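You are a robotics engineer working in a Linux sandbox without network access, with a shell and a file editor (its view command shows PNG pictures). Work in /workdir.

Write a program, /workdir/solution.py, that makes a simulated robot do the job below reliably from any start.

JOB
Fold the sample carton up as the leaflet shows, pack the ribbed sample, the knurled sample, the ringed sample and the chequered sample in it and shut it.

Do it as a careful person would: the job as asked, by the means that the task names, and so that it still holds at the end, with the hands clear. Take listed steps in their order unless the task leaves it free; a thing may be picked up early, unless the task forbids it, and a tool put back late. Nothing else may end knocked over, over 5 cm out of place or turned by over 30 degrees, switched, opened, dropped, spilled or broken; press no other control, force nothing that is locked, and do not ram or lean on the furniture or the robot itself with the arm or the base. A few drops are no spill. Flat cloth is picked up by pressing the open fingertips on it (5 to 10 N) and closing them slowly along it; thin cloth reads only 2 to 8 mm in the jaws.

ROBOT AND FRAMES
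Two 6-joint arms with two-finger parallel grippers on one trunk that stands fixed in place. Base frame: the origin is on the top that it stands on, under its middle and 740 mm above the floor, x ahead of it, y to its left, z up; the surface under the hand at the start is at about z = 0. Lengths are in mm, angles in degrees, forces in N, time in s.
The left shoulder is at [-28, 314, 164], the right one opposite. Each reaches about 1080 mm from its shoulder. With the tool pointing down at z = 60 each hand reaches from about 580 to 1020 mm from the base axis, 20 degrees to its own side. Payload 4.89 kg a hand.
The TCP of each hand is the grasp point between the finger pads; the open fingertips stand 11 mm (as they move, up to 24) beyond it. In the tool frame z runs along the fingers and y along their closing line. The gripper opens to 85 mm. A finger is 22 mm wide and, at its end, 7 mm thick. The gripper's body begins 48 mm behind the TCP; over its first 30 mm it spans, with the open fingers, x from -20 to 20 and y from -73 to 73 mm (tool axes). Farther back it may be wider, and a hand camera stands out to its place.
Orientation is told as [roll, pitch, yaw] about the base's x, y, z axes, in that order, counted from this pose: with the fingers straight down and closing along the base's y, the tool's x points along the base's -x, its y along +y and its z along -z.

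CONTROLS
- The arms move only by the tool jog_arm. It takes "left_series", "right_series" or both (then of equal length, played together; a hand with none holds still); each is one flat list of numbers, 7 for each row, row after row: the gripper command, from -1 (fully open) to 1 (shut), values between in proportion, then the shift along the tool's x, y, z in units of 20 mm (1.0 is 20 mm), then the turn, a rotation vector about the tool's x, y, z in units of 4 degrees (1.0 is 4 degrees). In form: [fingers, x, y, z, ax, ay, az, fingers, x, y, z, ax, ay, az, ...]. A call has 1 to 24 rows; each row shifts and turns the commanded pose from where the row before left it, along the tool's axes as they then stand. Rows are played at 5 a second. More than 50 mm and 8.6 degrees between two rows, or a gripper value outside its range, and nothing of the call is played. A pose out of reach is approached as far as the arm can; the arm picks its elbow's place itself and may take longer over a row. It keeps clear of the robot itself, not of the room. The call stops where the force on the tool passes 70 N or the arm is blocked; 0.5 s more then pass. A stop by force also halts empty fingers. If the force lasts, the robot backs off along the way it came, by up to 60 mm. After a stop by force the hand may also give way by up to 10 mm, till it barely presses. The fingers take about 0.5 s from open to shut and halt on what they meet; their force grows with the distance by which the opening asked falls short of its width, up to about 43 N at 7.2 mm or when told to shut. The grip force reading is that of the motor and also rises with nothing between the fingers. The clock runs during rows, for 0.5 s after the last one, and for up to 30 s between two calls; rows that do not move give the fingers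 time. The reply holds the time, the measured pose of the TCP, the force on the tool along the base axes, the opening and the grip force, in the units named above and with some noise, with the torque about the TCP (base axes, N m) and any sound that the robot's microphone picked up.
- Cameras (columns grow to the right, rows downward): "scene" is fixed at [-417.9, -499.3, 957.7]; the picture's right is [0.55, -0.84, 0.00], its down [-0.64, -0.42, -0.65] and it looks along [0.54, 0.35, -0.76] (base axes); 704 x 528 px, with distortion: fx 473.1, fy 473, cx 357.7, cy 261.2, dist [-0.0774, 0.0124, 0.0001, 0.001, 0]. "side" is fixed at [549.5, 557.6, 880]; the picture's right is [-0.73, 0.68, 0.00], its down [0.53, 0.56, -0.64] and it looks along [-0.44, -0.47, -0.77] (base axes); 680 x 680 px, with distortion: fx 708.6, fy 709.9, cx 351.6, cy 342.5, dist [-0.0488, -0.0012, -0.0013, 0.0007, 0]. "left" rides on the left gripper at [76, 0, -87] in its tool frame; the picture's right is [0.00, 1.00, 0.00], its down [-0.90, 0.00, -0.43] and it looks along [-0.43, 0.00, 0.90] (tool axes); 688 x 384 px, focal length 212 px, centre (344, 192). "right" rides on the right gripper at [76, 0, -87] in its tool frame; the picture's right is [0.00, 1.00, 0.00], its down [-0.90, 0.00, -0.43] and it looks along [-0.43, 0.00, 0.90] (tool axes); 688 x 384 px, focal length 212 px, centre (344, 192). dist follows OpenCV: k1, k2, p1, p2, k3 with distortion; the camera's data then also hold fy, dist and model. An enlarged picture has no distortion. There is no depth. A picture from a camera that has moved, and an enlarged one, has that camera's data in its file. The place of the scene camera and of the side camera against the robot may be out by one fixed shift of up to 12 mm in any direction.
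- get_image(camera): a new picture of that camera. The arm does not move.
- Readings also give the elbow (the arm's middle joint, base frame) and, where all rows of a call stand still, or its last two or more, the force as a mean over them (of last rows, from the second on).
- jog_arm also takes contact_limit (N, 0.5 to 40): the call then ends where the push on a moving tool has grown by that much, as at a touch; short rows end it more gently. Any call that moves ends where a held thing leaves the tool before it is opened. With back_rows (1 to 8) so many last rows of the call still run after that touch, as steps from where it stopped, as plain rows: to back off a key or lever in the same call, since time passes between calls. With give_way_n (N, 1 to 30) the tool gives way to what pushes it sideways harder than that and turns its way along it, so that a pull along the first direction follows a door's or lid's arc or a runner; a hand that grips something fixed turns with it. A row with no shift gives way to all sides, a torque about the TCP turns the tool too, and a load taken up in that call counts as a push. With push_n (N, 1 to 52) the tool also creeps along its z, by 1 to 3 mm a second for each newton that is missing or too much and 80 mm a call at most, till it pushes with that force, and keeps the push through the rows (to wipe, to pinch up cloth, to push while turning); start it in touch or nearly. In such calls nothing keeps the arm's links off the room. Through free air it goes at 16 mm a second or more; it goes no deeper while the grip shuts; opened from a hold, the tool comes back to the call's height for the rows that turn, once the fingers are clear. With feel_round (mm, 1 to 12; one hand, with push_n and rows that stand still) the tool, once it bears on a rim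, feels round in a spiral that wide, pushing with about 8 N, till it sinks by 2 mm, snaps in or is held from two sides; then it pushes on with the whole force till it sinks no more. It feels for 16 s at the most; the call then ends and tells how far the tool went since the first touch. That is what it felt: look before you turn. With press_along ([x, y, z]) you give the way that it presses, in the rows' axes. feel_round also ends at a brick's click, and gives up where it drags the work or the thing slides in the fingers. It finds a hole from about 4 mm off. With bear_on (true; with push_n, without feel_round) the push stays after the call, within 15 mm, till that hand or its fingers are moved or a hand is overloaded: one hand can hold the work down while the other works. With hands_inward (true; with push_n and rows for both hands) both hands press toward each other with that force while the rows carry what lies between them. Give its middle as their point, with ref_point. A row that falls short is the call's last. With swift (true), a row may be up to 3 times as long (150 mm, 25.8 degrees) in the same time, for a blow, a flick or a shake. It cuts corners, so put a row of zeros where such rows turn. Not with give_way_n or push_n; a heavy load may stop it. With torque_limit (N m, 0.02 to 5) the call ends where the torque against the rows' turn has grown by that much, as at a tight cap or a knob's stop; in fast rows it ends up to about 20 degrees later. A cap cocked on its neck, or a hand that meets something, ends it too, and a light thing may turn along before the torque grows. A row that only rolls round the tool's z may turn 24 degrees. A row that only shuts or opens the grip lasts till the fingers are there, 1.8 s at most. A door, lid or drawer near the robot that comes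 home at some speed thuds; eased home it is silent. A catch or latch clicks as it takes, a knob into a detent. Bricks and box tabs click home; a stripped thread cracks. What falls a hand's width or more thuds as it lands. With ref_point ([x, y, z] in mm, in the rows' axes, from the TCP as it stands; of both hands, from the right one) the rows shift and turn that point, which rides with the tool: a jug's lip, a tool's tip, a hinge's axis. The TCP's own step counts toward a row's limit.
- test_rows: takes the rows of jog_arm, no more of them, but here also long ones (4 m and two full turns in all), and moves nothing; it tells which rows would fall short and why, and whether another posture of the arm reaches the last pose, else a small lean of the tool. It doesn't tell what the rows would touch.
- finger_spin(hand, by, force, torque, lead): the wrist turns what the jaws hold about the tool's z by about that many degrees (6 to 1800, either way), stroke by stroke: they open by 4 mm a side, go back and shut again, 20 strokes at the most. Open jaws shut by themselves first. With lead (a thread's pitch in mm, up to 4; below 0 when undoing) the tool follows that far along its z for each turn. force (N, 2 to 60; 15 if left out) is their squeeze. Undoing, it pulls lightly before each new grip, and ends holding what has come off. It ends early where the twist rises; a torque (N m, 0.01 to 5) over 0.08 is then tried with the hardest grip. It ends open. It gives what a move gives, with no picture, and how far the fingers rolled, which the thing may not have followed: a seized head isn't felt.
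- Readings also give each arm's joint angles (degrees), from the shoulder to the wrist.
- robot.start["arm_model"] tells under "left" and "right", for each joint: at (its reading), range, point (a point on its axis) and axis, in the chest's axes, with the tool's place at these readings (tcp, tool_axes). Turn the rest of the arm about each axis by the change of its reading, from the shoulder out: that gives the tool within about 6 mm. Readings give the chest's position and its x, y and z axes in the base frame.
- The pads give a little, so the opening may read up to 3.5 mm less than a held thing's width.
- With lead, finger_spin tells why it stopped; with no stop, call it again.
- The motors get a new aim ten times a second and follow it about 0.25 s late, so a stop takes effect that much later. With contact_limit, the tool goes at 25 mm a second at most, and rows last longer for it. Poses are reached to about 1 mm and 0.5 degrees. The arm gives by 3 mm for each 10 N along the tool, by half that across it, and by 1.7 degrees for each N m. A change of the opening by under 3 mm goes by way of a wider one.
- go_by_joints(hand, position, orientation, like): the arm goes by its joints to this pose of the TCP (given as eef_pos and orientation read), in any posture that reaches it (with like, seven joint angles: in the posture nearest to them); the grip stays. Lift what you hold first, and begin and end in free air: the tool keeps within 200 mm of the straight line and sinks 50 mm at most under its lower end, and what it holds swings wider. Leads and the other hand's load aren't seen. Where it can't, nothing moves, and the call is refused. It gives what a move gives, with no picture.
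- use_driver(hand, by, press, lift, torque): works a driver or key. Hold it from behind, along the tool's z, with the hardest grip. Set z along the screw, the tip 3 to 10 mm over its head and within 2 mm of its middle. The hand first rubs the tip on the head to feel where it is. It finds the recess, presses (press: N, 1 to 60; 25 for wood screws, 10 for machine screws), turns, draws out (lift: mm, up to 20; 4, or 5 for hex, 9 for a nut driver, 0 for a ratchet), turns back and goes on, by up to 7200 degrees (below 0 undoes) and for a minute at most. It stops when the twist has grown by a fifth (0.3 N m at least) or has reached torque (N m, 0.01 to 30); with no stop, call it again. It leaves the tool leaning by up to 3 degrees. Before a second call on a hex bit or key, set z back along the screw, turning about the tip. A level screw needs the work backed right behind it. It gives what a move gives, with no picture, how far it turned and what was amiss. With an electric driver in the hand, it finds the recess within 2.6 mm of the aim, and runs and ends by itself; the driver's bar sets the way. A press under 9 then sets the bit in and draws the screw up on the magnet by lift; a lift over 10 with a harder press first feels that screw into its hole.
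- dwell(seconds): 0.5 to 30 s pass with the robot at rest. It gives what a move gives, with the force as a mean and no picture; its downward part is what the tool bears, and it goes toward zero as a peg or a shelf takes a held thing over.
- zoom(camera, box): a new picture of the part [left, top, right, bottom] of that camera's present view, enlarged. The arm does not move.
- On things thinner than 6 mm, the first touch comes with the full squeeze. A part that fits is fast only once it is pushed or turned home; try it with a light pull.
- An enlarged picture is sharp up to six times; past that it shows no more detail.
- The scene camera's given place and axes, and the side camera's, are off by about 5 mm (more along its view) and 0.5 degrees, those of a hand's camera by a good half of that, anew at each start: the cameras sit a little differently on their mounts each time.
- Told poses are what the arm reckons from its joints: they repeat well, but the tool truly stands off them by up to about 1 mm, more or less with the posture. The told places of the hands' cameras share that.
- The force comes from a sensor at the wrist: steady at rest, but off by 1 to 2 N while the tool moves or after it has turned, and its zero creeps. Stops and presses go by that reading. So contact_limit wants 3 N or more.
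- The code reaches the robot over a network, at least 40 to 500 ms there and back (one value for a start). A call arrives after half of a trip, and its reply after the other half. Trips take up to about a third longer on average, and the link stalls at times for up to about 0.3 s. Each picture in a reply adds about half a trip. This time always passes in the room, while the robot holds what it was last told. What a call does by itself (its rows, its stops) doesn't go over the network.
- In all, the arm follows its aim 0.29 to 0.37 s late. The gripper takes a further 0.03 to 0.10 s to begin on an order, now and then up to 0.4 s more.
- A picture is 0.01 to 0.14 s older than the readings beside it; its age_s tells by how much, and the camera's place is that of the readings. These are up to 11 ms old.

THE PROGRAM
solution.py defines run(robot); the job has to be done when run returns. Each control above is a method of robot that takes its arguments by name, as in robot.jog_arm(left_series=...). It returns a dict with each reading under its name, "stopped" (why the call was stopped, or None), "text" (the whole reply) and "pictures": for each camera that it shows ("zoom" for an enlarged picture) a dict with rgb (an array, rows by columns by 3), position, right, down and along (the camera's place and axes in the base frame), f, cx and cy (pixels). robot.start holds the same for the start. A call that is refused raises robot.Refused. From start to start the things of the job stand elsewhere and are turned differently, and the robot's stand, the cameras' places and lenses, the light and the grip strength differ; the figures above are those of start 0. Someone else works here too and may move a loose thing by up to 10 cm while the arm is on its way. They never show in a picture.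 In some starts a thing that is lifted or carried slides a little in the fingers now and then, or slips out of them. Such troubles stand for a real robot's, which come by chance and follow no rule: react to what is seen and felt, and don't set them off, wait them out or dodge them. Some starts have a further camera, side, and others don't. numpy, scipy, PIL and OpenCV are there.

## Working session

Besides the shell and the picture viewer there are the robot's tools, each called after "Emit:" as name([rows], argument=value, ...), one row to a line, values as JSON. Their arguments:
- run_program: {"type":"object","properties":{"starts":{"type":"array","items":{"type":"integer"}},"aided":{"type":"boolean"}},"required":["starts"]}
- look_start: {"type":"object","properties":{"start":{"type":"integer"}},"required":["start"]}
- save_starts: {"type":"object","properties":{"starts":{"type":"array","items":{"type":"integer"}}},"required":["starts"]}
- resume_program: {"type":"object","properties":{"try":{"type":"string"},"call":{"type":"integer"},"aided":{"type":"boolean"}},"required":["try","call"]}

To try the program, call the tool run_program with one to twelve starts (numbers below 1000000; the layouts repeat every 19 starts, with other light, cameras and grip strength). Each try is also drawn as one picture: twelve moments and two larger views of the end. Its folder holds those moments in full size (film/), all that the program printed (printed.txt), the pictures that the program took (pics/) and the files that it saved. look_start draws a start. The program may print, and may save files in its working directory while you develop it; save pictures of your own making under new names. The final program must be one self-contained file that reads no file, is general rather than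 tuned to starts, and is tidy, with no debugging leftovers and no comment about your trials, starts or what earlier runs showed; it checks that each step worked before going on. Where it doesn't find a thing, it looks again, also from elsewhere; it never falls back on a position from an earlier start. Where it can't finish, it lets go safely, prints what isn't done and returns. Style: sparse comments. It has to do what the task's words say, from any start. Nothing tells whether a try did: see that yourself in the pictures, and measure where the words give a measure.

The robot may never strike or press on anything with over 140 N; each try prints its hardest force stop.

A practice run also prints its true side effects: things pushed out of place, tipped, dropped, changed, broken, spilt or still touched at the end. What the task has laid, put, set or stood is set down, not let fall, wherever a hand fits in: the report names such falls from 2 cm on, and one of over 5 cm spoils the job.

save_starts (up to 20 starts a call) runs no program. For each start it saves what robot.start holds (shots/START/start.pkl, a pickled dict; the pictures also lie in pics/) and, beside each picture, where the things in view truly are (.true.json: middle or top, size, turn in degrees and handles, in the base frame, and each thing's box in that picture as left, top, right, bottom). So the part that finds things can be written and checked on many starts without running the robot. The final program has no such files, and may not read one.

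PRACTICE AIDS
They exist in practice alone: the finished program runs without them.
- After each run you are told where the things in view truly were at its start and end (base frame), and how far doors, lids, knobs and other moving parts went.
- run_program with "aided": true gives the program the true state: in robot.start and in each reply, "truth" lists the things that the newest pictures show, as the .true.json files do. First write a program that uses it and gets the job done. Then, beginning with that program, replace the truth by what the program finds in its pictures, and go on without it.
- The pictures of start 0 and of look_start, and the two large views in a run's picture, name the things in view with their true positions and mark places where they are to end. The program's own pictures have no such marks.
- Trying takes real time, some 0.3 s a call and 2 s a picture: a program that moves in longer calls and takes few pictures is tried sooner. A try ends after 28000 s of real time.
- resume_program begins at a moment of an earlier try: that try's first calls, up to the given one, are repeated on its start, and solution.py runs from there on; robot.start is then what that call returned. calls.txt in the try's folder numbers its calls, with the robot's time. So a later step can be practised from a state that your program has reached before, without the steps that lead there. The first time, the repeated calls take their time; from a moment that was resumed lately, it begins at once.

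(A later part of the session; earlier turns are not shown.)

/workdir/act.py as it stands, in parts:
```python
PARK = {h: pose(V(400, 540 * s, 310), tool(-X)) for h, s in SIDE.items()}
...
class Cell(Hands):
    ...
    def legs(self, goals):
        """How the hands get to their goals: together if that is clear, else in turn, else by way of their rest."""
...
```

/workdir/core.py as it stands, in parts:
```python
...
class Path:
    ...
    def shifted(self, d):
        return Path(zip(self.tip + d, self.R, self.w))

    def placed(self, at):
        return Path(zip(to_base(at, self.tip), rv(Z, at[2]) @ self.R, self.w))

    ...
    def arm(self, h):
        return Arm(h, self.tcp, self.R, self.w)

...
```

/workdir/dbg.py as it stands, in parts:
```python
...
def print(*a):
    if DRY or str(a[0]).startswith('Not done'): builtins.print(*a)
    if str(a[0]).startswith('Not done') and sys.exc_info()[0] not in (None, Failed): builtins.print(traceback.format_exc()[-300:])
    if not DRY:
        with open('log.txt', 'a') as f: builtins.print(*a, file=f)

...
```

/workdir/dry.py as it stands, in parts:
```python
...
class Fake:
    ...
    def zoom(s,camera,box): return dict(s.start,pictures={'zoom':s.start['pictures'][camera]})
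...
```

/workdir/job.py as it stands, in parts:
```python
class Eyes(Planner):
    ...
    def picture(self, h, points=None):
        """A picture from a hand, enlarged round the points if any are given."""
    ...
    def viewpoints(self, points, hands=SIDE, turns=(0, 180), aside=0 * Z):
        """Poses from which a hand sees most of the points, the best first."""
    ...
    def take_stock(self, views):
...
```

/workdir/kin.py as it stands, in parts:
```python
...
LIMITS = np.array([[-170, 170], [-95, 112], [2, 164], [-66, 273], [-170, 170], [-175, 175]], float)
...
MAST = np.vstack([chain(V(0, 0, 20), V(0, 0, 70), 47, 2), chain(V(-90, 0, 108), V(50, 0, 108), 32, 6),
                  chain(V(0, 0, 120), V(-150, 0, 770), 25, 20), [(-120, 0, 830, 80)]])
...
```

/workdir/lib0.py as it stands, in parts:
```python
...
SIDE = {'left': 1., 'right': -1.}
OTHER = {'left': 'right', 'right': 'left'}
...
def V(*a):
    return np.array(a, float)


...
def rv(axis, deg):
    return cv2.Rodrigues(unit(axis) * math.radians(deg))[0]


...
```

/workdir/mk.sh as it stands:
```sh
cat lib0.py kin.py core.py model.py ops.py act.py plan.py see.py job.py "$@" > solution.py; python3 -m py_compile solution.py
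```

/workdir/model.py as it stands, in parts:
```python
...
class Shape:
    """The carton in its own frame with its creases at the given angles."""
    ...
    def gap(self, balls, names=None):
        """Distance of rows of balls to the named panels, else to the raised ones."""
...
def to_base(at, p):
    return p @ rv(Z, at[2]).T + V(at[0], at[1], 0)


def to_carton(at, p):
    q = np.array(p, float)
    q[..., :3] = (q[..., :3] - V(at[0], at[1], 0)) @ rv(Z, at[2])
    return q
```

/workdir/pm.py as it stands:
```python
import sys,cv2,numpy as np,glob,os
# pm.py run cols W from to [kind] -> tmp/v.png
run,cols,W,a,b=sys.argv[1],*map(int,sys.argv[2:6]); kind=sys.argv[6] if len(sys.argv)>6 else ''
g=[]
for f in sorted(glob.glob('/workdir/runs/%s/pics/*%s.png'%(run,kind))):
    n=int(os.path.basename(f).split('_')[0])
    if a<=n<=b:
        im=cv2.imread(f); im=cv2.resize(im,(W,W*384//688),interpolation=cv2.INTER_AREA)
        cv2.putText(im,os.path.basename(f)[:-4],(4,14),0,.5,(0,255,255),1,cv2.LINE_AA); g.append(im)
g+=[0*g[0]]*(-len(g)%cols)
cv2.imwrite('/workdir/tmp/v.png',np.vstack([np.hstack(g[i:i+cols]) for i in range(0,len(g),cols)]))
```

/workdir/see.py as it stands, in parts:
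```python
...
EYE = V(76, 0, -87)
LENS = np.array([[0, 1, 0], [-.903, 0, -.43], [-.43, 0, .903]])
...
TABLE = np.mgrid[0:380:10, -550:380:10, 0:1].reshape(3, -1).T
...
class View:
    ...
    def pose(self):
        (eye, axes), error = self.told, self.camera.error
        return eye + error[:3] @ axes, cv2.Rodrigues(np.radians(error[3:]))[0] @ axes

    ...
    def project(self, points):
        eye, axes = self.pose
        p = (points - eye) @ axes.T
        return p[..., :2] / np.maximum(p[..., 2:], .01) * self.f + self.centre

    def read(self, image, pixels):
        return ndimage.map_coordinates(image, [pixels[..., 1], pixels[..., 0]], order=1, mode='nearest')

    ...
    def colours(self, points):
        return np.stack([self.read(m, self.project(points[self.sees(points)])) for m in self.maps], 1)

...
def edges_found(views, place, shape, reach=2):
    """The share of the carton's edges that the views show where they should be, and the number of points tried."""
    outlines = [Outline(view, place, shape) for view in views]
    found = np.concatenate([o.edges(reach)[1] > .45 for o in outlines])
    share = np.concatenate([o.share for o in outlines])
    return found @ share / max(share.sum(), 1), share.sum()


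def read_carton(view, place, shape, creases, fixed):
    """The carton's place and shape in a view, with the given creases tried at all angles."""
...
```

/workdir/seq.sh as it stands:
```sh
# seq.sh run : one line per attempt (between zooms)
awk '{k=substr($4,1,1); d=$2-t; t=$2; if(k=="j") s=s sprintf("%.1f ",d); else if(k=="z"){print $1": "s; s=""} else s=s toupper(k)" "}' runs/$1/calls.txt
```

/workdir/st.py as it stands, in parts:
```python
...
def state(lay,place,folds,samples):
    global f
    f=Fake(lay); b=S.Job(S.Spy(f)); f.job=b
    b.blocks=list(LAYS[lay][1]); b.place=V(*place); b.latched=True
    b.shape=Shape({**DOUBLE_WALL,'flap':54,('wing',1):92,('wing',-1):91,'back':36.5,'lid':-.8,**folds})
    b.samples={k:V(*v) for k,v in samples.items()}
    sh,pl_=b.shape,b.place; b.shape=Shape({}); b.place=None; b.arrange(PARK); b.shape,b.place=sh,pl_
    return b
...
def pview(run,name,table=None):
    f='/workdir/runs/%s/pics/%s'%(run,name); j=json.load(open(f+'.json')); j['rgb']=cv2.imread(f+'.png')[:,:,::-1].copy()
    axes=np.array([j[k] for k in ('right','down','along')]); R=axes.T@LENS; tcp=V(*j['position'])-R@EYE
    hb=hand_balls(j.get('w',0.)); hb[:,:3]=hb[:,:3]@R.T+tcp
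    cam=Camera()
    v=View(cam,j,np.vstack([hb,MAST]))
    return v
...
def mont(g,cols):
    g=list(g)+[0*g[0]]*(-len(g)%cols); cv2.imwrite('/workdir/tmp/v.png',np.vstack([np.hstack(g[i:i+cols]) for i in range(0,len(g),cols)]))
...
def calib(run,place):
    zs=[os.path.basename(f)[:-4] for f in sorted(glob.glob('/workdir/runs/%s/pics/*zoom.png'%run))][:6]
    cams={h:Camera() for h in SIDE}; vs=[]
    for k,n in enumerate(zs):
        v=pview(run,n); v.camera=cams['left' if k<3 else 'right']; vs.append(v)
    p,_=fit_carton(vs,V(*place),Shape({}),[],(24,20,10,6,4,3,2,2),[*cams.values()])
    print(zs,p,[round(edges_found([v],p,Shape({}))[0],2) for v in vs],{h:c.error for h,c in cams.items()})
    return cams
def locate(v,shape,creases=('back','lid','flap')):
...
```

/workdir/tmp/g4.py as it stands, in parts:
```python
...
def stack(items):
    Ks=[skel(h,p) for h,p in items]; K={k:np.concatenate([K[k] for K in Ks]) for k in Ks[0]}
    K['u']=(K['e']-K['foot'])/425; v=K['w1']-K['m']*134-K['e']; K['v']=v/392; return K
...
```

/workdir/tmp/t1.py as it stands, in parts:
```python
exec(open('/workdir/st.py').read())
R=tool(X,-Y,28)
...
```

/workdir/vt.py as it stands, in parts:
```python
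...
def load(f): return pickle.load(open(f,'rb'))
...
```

View /workdir/tmp/v.png

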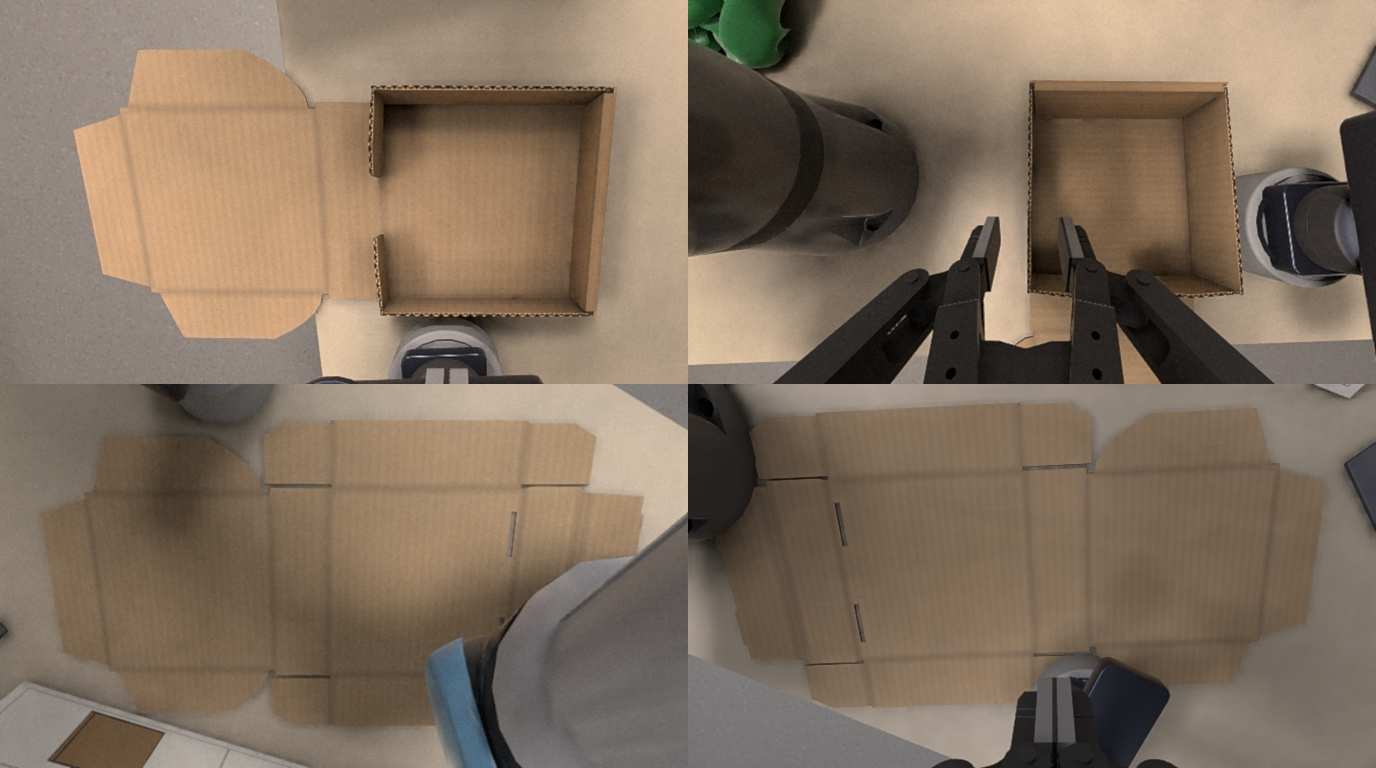

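```bash
cd /workdir; sh mk.sh dbg.py; cat > tmp/t108.py <<'E'
exec(open('/workdir/st.py').read())
j=json.load(open('runs/069_start108/pics/352_left.json')); axes=np.array([j[k] for k in ('right','down','along')]); R=axes.T@LENS
u,_,vt=np.linalg.svd(R); R=u@vt; tcp=V(*j['position'])-R@EYE
print('hover tcp',tcp,R[:,2], 'tip',tcp+R[:,2]*22)
b=state(13,(47,185,-21),{'flap':0,('wing',1):0,('wing',-1):0,'back':0,'lid':0},{})
v=pview('069_start108','348_zoom'); best=locate(v,b.shape,()); print(best[:2]); p0=best[1]
g=pose(to_carton(p0,tcp+R[:,2]*22-Z*62),rv(Z,-p0[2])@R,36.); print(g.tip,g.R[0][:,2])
def parts_(A):
    joints = np.minimum(A.q - LIMITS[:, 0], LIMITS[:, 1] - A.q).min(1)
    return np.c_[A.q,joints,gap(A.end, A.root),gap(A.hand, A.fore),gap(A.all[:, 7:], MAST)]
for z in (0,50,100,150): print(z,parts_(g.placed(b.place).shifted(Z*z).arm('left')))
at=g.placed(b.place).shifted(Z*50)
b.at['left']=at
rim=to_base(b.place,b.shape.rim); found=b.viewpoints(rim)
for h,goal in found[:12:3][:2]:
    for b.wary in (0,):
        for st in b.legs({h:goal,OTHER[h]:PARK[OTHER[h]]}):
            for k,p in st.items():
                if k=='left': print(h,k); print(np.c_[p.tip,parts_(p.arm(k))][:14].round())
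E
python3 tmp/t108.py; cat > tmp/t103.py <<'E'
exec(open('/workdir/st.py').read())
cams=calib('069_start103',(89,235,25))
for n in ('057','061','065'):
  for h in SIDE:
    v=pview('069_start103',n+'_zoom'); v.camera=cams[h]
    p,s=read_carton(v,V(60,176,27),Shape({}),[('side',1),('side',-1)]+[('ear',a,c) for a in (1,-1) for c in (1,-1)],())
    print(n,h,p,{k:round(float(x),1) for k,x in s.folds.items()},s.raised,edges_found([v],p,s)[0])
E
python3 tmp/t103.py; sed -n '/^def read_carton/,/^def carton_moved/p' see.py
```

```text
hover tcp [ -1.5 229.9 109.7] [ 0.5 -0.  -0.9] tip [  9.5 229.4  90.7]
(np.float64(0.9761989132163881), array([ 37. , 144.4, -92.5]))
[[-83.8 -31.1  28.7]] [ 0.   0.5 -0.9]
0 [[ 92.5   0.7 135.6 107.6  99.1 -15.7  28.4 137.6  86.3  11.4]]
50 [[ 92.5  -5.4 131.6  97.5  99.1 -15.7  32.4 145.2  86.3   4.2]]
100 [[ 92.5 -10.  126.8  88.1  99.1 -15.7  37.2 153.7  86.3  -2. ]]
150 [[ 92.5 -13.1 121.3  79.4  99.1 -15.7  42.7 153.3  86.3  -8.3]]
left left
[[-42. 186.  79.  93.  -5. 132.  97.  99. -16.  32. 145.  86.   4.]
 [-42. 186.  85.  93.  -6. 131.  96.  99. -16.  33. 147.  86.   4.]
 [-39. 191.  92.  91.  -9. 132.  95.  98. -13.  32. 138.  87.   3.]
 [-36. 196.  99.  89. -11. 132.  94.  98. -11.  32. 130.  88.   5.]
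 [-32. 200. 106.  88. -14. 133.  93.  97.  -9.  31. 124.  89.  10.]
 [-27. 204. 113.  86. -17. 133.  92.  97.  -7.  31. 118.  89.  18.]
 [-23. 207. 121.  84. -19. 134.  91.  96.  -5.  30. 114.  90.  27.]
 [-18. 209. 129.  82. -21. 134.  89.  96.  -3.  30. 110.  90.  36.]
 [-12. 209. 137.  79. -23. 133.  88.  95.  -1.  31. 110.  91.  44.]
 [ -7. 209. 145.  77. -25. 133.  87.  95.   1.  31. 109.  91.  54.]
 [ -0. 206. 153.  75. -26. 132.  86.  94.   2.  32. 109.  92.  63.]
 [  6. 203. 162.  73. -28. 132.  85.  94.   4.  32. 109.  93.  73.]
 [ 12. 197. 171.  70. -28. 131.  84.  93.   6.  33. 113.  93.  80.]
 [ 19. 190. 180.  68. -28. 129.  84.  92.   8.  35. 118.  94.  88.]]
left left
[[-42. 186.  79.  93.  -5. 132.  97.  99. -16.  32. 145.  86.   4.]
 [-42. 186.  85.  93.  -6. 131.  96.  99. -16.  33. 147.  86.   4.]
 [-39. 196.  97.  90. -11. 132.  95.  98. -11.  32. 131.  88.   7.]
 [-35. 206. 111.  88. -16. 133.  92.  97.  -6.  31. 118.  89.  19.]
 [-30. 212. 125.  85. -20. 134.  90.  96.  -2.  30. 111.  91.  34.]
 [-24. 214. 139.  82. -24. 134.  88.  94.   2.  30. 109.  92.  47.]
 [-17. 211. 154.  78. -27. 133.  86.  93.   6.  31. 106.  93.  61.]
 [ -9. 202. 170.  75. -29. 131.  84.  92.  10.  33. 110.  94.  71.]
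 [ -1. 188. 187.  72. -29. 129.  84.  91.  15.  35. 122.  96.  78.]
 [  8. 167. 204.  70. -28. 126.  83.  90.  20.  38. 141.  97.  74.]
 [ 17. 142. 222.  68. -26. 122.  84.  88.  25.  42. 166.  99.  53.]
 [ 27. 113. 240.  67. -23. 118.  84.  86.  31.  46. 197. 101.  39.]
 [ 37.  81. 259.  66. -20. 114.  85.  85.  37.  50. 232. 103.  40.]
 [ 47.  49. 277.  65. -17. 110.  85.  83.  44.  54. 261. 105.  46.]]
['017_zoom', '021_zoom', '026_zoom', '031_zoom', '035_zoom', '038_zoom'] [ 89.1 235.2  24.8] [np.float64(0.88), np.float64(0.97), np.float64(0.87), np.float64(0.84), np.float64(0.87), np.float64(0.8)] {'left': array([-0.6, -0.1, -3. , -0. ,  0. ,  0.1]), 'right': array([ 1.2, -1.1,  0.7, -0.1, -0.2,  0.1])}
057 left [ 59.4 176.4  27.4] {('side', 1): 0.5, ('ear', 1, 1): 1.8, ('ear', 1, -1): -0.1, ('side', -1): 1.6, ('ear', -1, 1): 0.6, ('ear', -1, -1): 27.5} [('ear', -1, -1)] 0.9449770207233847
057 right [ 61.3 175.5  27.3] {('side', 1): -6.2, ('ear', 1, 1): -1.2, ('ear', 1, -1): 1.7, ('side', -1): -1.6, ('ear', -1, 1): -4.9, ('ear', -1, -1): 31.7} [('ear', -1, -1)] 0.8781426203446111
061 left [ 59.8 176.1  27.4] {('side', 1): 0.9, ('ear', 1, 1): 1.7, ('ear', 1, -1): -0.2, ('side', -1): 1.9, ('ear', -1, 1): 0.7, ('ear', -1, -1): 35.9} [('ear', -1, -1)] 0.9385287879676432
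061 right [ 61.4 174.9  27.4] {('side', 1): -4.1, ('ear', 1, 1): -1.4, ('ear', 1, -1): 1.9, ('side', -1): -2.2, ('ear', -1, 1): -4.2, ('ear', -1, -1): 35.7} [('ear', -1, -1)] 0.8926989091146875
065 left [ 59.9 176.1  27.4] {('side', 1): 0.8, ('ear', 1, 1): 2.1, ('ear', 1, -1): -0.3, ('side', -1): 2.0, ('ear', -1, 1): 0.7, ('ear', -1, -1): -52.0} [('ear', 1, 1)] 0.9425644727857643
065 right [ 61.3 174.8  27.4] {('side', 1): -3.4, ('ear', 1, 1): -1.7, ('ear', 1, -1): 1.8, ('side', -1): -2.8, ('ear', -1, 1): -3.8, ('ear', -1, -1): -48.0} [] 0.8927993109436589
def read_carton(view, place, shape, creases, fixed):
    """The carton's place and shape in a view, with the given creases tried at all angles."""
    free = [name for name in PANELS if name in {*creases, *shape.folds} - {*fixed}]
    doubtful = [name for name in free if name in creases]
    settle = lambda place, shape, *reaches: fit_carton([view], place, shape, free, reaches)
    score = lambda guess: Outline(view, *guess).score()
    guesses = [shape] + [shape.but(stance) for name in doubtful for stance in STANCES.get(name, ())]
    place, shape = max((settle(place, guess, 18, 10, 5, 3) for guess in guesses), key=score)
    for name in doubtful:
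        angles = [shape[name], *np.arange(*SWINGS.get(name, (-60 * (name[0] == 'ear'), 125, 4)))]
        shape = max((shape.but({name: a}) for a in angles), key=lambda s: score((place, s)) - abs(s[name] - shape[name]) / 20)
    return settle(place, shape, 5, 3, 2)


def carton_moved(views, place, shape):
```

```bash
cd /workdir; ls runs/069_start108/pics | grep png | head -24 | tr '\n' ' '; python3 pm.py 069_start108 3 460 5 118; sh seq.sh 069_start108 | head -14 | cut -c1-150
```

```text
000_left.png 000_right.png 000_scene.png 000_side.png 005_left.png 006_right.png 010_left.png 011_right.png 016_zoom.png 022_zoom.png 026_zoom.png 031_zoom.png 036_zoom.png 040_zoom.png 043_zoom.png 055_right.png 056_left.png 080_zoom.png 084_left.png 094_zoom.png 099_left.png 100_right.png 124_zoom.png 129_right.png 13: 1.5 T 3.5 G G T 3.9 G G T 5.7 4.3 
17: T 5.7 1.1 
20: T 3.8 
24: T 5.7 3.5 
28: T 5.7 1.8 
31: T 3.7 
34: T 1.6 
61: T 5.5 T 5.7 T 5.7 4.4 G G 1.5 2.1 T 2.5 2.9 1.1 1.9 1.2 1.4 3.6 4.5 D 2.3 1.4 T 5.8 4.2 
72: T 3.9 G 1.5 2.0 1.5 2.5 1.7 T 3.9 
97: T 5.7 4.3 G G 1.6 2.1 T 2.5 2.9 1.1 2.0 1.2 1.3 3.8 4.5 D 2.3 1.4 T 5.7 4.5 T 3.1 
118: T 5.6 4.4 G G 1.6 2.0 T 2.5 2.2 5.6 5.7 2.1 2.7 1.5 T 5.7 3.9 T 2.6 
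130: T 3.9 G 1.4 2.1 1.5 2.5 1.6 T 5.6 1.1 
147: T 5.8 3.4 G G 1.5 2.1 T 2.7 5.7 5.7 4.1 1.5 T 5.7 3.3 
159: T 6.3 1.1 G 1.4 2.1 1.5 4.9 1.7 T 4.1 
```

View /workdir/tmp/v.png

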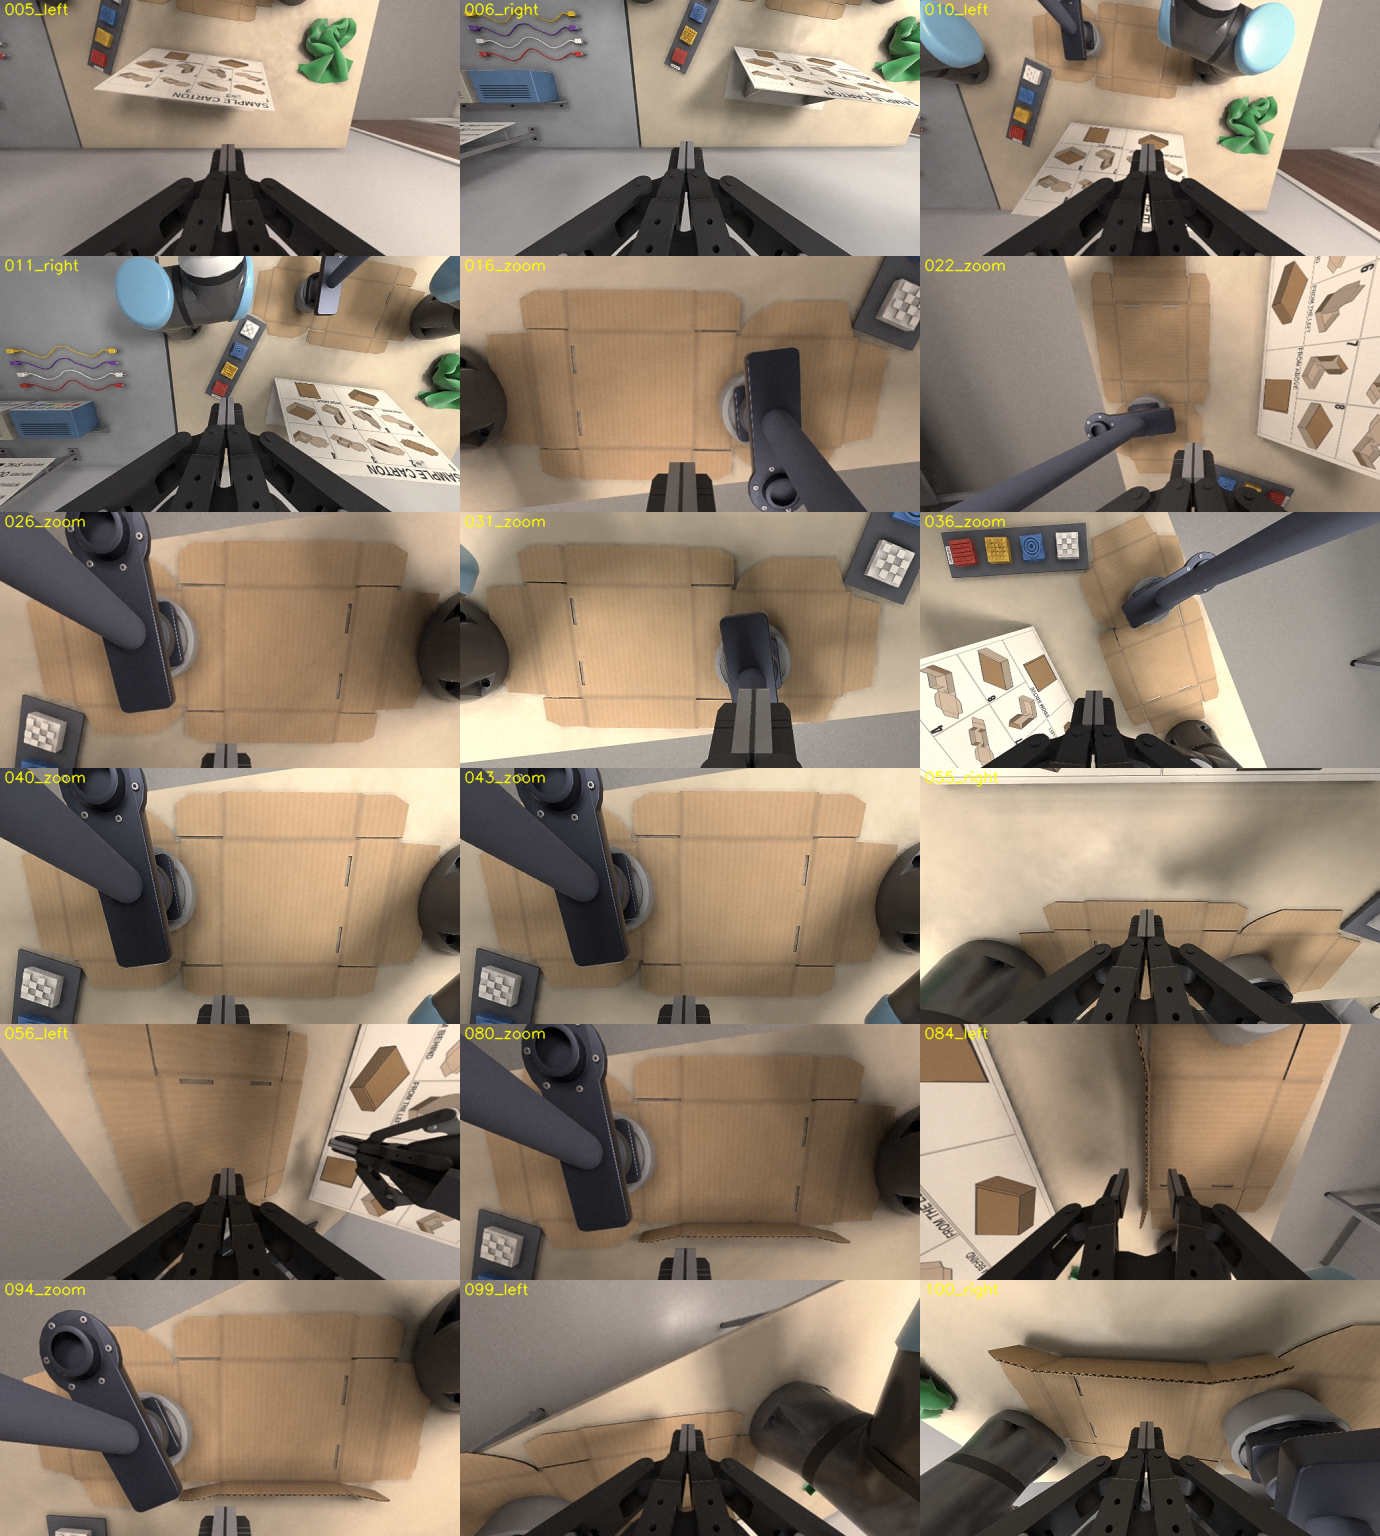

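```bash
cd /workdir; cat > tmp/t108b.py <<'E'
exec(open('/workdir/st.py').read())
# rectified top views
g=[]
fs=sorted(glob.glob('runs/069_start108/pics/*.png'))
for f in fs:
    n=os.path.basename(f)[:-4]
    if n[:3]=='000' or int(n[:3])<40: continue
    v=pview('069_start108',n)
    c=v.project(V(120,-190,16)[None])[0]
    d=(V(120,-190,16)-v.pose[0])@v.pose[1][2]
    if d>0 and 0<c[0]<688 and 0<c[1]<384:
        P=np.stack(np.meshgrid(np.arange(-60,300,1.),np.arange(20,-300,-1.),indexing='xy'),-1); P=np.c_[P.reshape(-1,2),np.full(P.size//2,7)]
        q=v.project(P).reshape(320,360,2).astype(np.float32)
        im=cv2.remap(v.picture['rgb'][:,:,::-1],q[...,0],q[...,1],cv2.INTER_LINEAR); im=np.ascontiguousarray(im)
        cv2.circle(im,(103+60,20+192),4,(0,0,255),-1); cv2.putText(im,n,(4,14),0,.5,(0,255,255),1); g.append(im)
print(len(g)); mont(g[:12],4)
E
python3 tmp/t108b.py; ls -d runs/*start{13,32,51,70,89}
```

```text
10
runs/059_start32
runs/063_start70
runs/064_start89ls: cannot access 'runs/*start13': No such file or directory
ls: cannot access 'runs/*start51': No such file or directory
```

View /workdir/tmp/v.png

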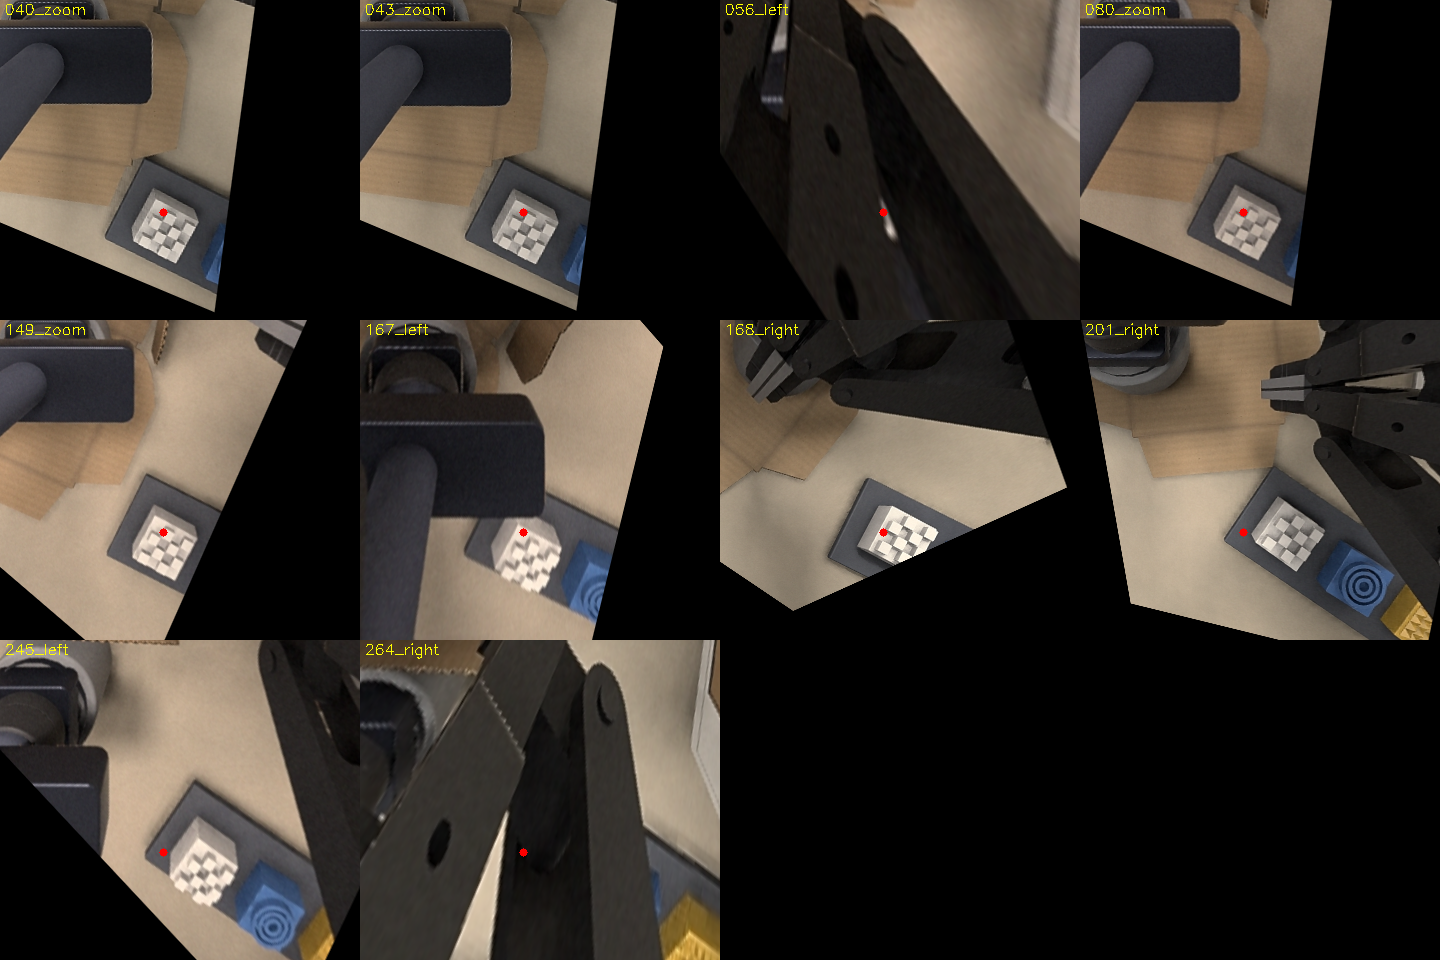

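```bash
cd /workdir; grep -n "BOARD_RIM =" see.py; grep -h "stock" runs/06[34]*/log.txt | cut -c1-110 | head -30; grep -h "plan\|again" runs/063_start70/log.txt runs/064_start89/log.txt | cut -c1-100 | head -60; cat > tmp/t108c.py <<'E'
exec(open('/workdir/st.py').read())
b=state(13,(37,165,-8),{},{}); b.shape=Shape({})
vs=[pview('069_start108',n) for n in ('005_left','006_right','010_left','011_right')]
for k in (0,1):
    vs[k+2].camera=vs[k].camera; vs[k].camera.table=np.median(np.vstack([v.colours(TABLE) for v in (vs[k],vs[k+2])]),0)
print(b.take_stock(vs),b.blocks[1],b.samples)
sh=Shape({('side',1):87,('side',-1):87})
for n in ('149','162','183','196'):
    fs=glob.glob('runs/069_start108/pics/*zoom.png')
print(sorted(os.path.basename(f)[:3] for f in fs))
E
python3 tmp/t108c.py
```

```text
146:BOARD_RIM = box_rim(316, 90, 7, 12)
[10 t13] stock True [[442.0, 68.0, -71.0], [160.0, -277.0, 2.0]] cpu 1
[34 t65] stock True [[445.0, 68.0, -72.0], [158.0, -276.0, 3.0]] cpu 1
[9 t10] stock True [[445.0, 90.0, -88.0], [294.0, -276.0, -30.0]] cpu 1
[31 t60] stock True [[445.0, 90.0, -89.0], [290.0, -273.0, -30.0]] cpu 1
[9 t9] stock True [[498.0, 88.0, -76.0], [281.0, -292.0, -11.0]] cpu 1
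[30 t51] stock True [[498.0, 82.0, -76.0], [280.0, -292.0, -11.0]] cpu 1
[9 t10] stock True [[385.0, 105.0, -97.0], [201.0, -246.0, -26.0]] cpu 1
[32 t55] stock True [[390.0, 102.0, -97.0], [204.0, -243.0, -27.0]] cpu 1
[9 t11] stock True [[440.0, 112.0, -100.0], [152.0, -236.0, 9.0]] cpu 1
[34 t66] stock True [[438.0, 118.0, -100.0], [150.0, -234.0, 9.0]] cpu 1
[9 t9] stock True [[425.0, 120.0, -76.0], [230.0, -258.0, -4.0]] cpu 1
[33 t59] stock True [[428.0, 120.0, -77.0], [228.0, -251.0, -4.0]] cpu 1
[9 t11] stock True [[458.0, 18.0, -99.0], [114.0, -238.0, 2.0]] cpu 1
[30 t59] stock True [[455.0, 15.0, -99.0], [115.0, -241.0, 2.0]] cpu 1
[9 t10] stock True [[462.0, 108.0, -91.0], [290.0, -223.0, 20.0]] cpu 1
[32 t54] stock True [[465.0, 108.0, -91.0], [290.0, -221.0, 19.0]] cpu 1
[9 t9] stock True [[452.0, 105.0, -79.0], [141.0, -252.0, 165.0]] cpu 1
[31 t48] stock True [[452.0, 108.0, -78.0], [144.0, -246.0, -15.0]] cpu 1
[10 t15] stock False [[500, 0, 0]] cpu 0
[16 t22] stock False [[500, 0, 0]] cpu 1
[24 t37] stock False [[500, 0, 0]] cpu 1
[32 t52] stock False [[500, 0, 0]] cpu 2
[9 t10] stock True [[475.0, 65.0, -104.0], [286.0, -258.0, 12.0]] cpu 1
[32 t61] stock True [[478.0, 68.0, -104.0], [284.0, -258.0, 12.0]] cpu 1
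[10 t13] stock True [[450.0, 85.0, -79.0], [287.0, -300.0, 29.0]] cpu 1
[32 t58] stock True [[450.0, 82.0, -79.0], [284.0, -301.0, 29.0]] cpu 1
[31 t51] stock True [[425.0, 102.0, -81.0], [128.0, -263.0, -10.0]] cpu 1
[32 t50] stock True [[450.0, 118.0, -87.0], [214.0, -300.0, 103.0]] cpu 1
[30 t51] stock True [[478.0, 72.0, -91.0], [162.0, -232.0, -31.0]] cpu 1
[30 t55] stock True [[450.0, 102.0, -86.0], [308.0, -296.0, 159.0]] cpu 1
[35 t59] plan ('side', 1) right [ 36.8 167.2  -8.2] cost 0 room 30 legs 1 cpu 0
[62 t128] plan ('side', -1) left [ 55.7 165.7 -22.8] cost 15 room 14 legs 3 cpu 1
[73 t150] plan ('side', -1) left [ 55.8 165.1 -22.6] cost 15 room 14 legs 1 cpu 0
[98 t213] plan ('ear', 1, 1) right [ 60.6 159.6 -24.4] cost 30 room 17 legs 1 cpu 1
[115 t267] plan ('ear', 1, -1) right [ 20.8 218.5   5.6] cost 30 room 20 legs 5 cpu 4
[127 t298] plan ('ear', 1, -1) right [ 22.  217.7   5.2] cost 30 room 19 legs 1 cpu 0
[146 t344] plan ('ear', -1, -1) left [140.7 196.8 -25.4] cost 15 room 15 legs 9 cpu 5
[158 t379] plan ('ear', -1, -1) left [114.1 156.9 -37.3] cost 15 room 14 legs 4 cpu 1
[169 t402] plan ('ear', -1, -1) left [114.5 155.5 -37.1] cost 15 room 12 legs 1 cpu 0
[186 t446] plan ('ear', -1, 1) right [ 54.9 175.8 -96.8] cost 15 room 18 legs 9 cpu 1
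[197 t473] plan ('ear', -1, 1) right [ 54.7 176.6 -96.7] cost 15 room 18 legs 1 cpu 0
[218 t535] plan front right [ 52.  176.8 -96.6] cost 0 room 23 legs 1 cpu 0
[239 t579] plan front right [ 32.6 154.9 -81.6] cost 15 room 19 legs 3 cpu 2
[250 t602] plan front right [ 33.7 154.6 -81.8] cost 15 room 18 legs 1 cpu 1
[289 t680] plan flap right [172.3 234.4  -6.7] cost 15 room 16 legs 11 cpu 3
[302 t711] plan flap right [172.1 234.3  -6.7] cost 0 room 13 legs 1 cpu 0
[324 t750] plan ('wing', 1) right [152.7 232.8  -6.8] cost 0 room 9 legs 3 cpu 2
[335 t771] plan ('wing', 1) right [153.4 233.   -6.6] cost 0 room 8 legs 1 cpu 0
[358 t821] plan ('wing', -1) right [144.8 184.1   7.9] cost 15 room 6 legs 6 cpu 3
[369 t844] plan ('wing', -1) right [145.8 183.9   7.6] cost 15 room 6 legs 1 cpu 0
[395 t900] plan back right [146.  182.    7.9] cost 0 room 11 legs 1 cpu 0
[411 t940] plan ribbed right [164.5 161.5   7.2] [ 0.  0. -1.] legs 2 cpu 0
[422 t962] plan ribbed right [165.8 161.4   7.2] [ 0.  0. -1.] legs 1 cpu 0
[444 t1010] plan knurled right [165.7 162.7   7.1] [-0.5  0.  -0.9] legs 1 cpu 0
[464 t1049] plan ringed right [165.8 143.3   7.2] [ 0.  -0.3 -1. ] legs 2 cpu 0
[475 t1068] plan ringed right [167.1 142.1   7.2] [ 0.  -0.3 -1. ] legs 1 cpu 0
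[493 t1100] plan chequered right [167.4 143.4   7.1] [ 0.3 -0.  -1. ] legs 1 cpu 0
Trying again: the carton is not where it was
[517 t1144] plan knurled left [170.8 150.1   7.3] [ 0.   0.3 -1. ] legs 1 cpu 0
[536 t1181] plan chequered right [170.7 150.7   7.3] [ 0.5 -0.  -0.9] legs 1 cpu 0
[555 t1215] plan lid right [ 80.9 160.1  37.3] cost 0 room 8 legs 10 cpu 4
[566 t1242] plan lid right [ 82.3 160.2  37.2] cost 0 room 7 legs 1 cpu 2
Trying again: the carton is not where it was
[579 t1270] plan lid right [ 61.7 182.4  37. ] cost 0 room 9 legs 3 cpu 2
Trying again: the arms cannot get at the lid
Trying again: the arms cannot get at the lid
Trying again: the arms cannot get at the lid
Trying again: the arms cannot get at the lid
Trying again: the arms cannot get at the lid
[36 t58] plan ('side', 1) right [ 38.2 166.6  -7.9] cost 0 room 30 legs 1 cpu 0
[64 t126] plan ('side', -1) left [ 56.4 165.  -22.7] cost 15 room 15 legs 3 cpu 0
[75 t148] plan ('side', -1) left [ 57.7 164.1 -22.9] cost 15 room 16 legs 1 cpu 0
[100 t209] plan ('ear', 1, 1) right [ 62.4 158.2 -24.5] cost 30 room 18 legs 1 cpu 1
[118 t260] plan ('ear', -1, -1) left [101.5 157.4 -39.4] cost 15 room 14 legs 3 cpu 1
[129 t285] plan ('ear', -1, -1) left [102.4 156.4 -39.1] cost 0 room 10 legs 1 cpu 0
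[146 t328] plan ('ear', 1, -1) left [ 82.3 236.2 -68.9] cost 15 room 15 legs 6 cpu 3
[157 t353] plan ('ear', 1, -1) left [ 85.  233.6 -69.6] cost 0 room 7 legs 1 cpu 0
[174 t396] plan ('ear', -1, 1) right [  27.1  210.2 -100.4] cost 15 room 15 legs 5 cpu 3
[185 t420] plan ('ear', -1, 1) right [  27.3  208.8 -100.1] cost 15 room 15 legs 1 cpu 0
Trying again: the right arm fell short
[208 t473] plan front right [ 18.7 220.8 -95.9] cost 0 room 30 legs 1 cpu 0
[229 t518] plan front right [ 18.2 160.1 -80.9] cost 15 room 26 legs 4 cpu 3
[240 t542] plan front right [ 19.8 159.4 -81.1] cost 15 room 26 legs 1 cpu 1
[269 t606] plan flap right [ 98.3 237.8   9.2] cost 0 room 32 legs 13 cpu 3
[282 t637] plan flap right [ 99.5 237.6   8.9] cost 0 room 32 legs 1 cpu 0
[304 t679] plan ('wing', 1) left [ 98.8 236.5   8.9] cost 0 room 9 legs 1 cpu 0
[330 t741] plan ('wing', -1) right [108.2 195.9  16.7] cost 15 room 6 legs 5 cpu 2
[341 t763] plan ('wing', -1) right [107.8 195.4  16.5] cost 15 room 6 legs 1 cpu 0
[366 t819] plan back right [168.4 193.9   1.7] cost 15 room 15 legs 4 cpu 0
[377 t838] plan back right [169.1 193.7   2. ] cost 0 room 12 legs 1 cpu 0
[2 t6] stock True [[390.0, 105.0, -97.0], [206.0, -248.0, -27.0]] cpu 1
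True (np.float64(206.5), np.float64(-248.5), np.float64(-27.344434347583775), 158, 45, 25, 0) {}
['016', '022', '026', '031', '036', '040', '043', '080', '094', '124', '149', '162', '182', '195', '214', '229', '241', '259', '283', '306', '348']
```

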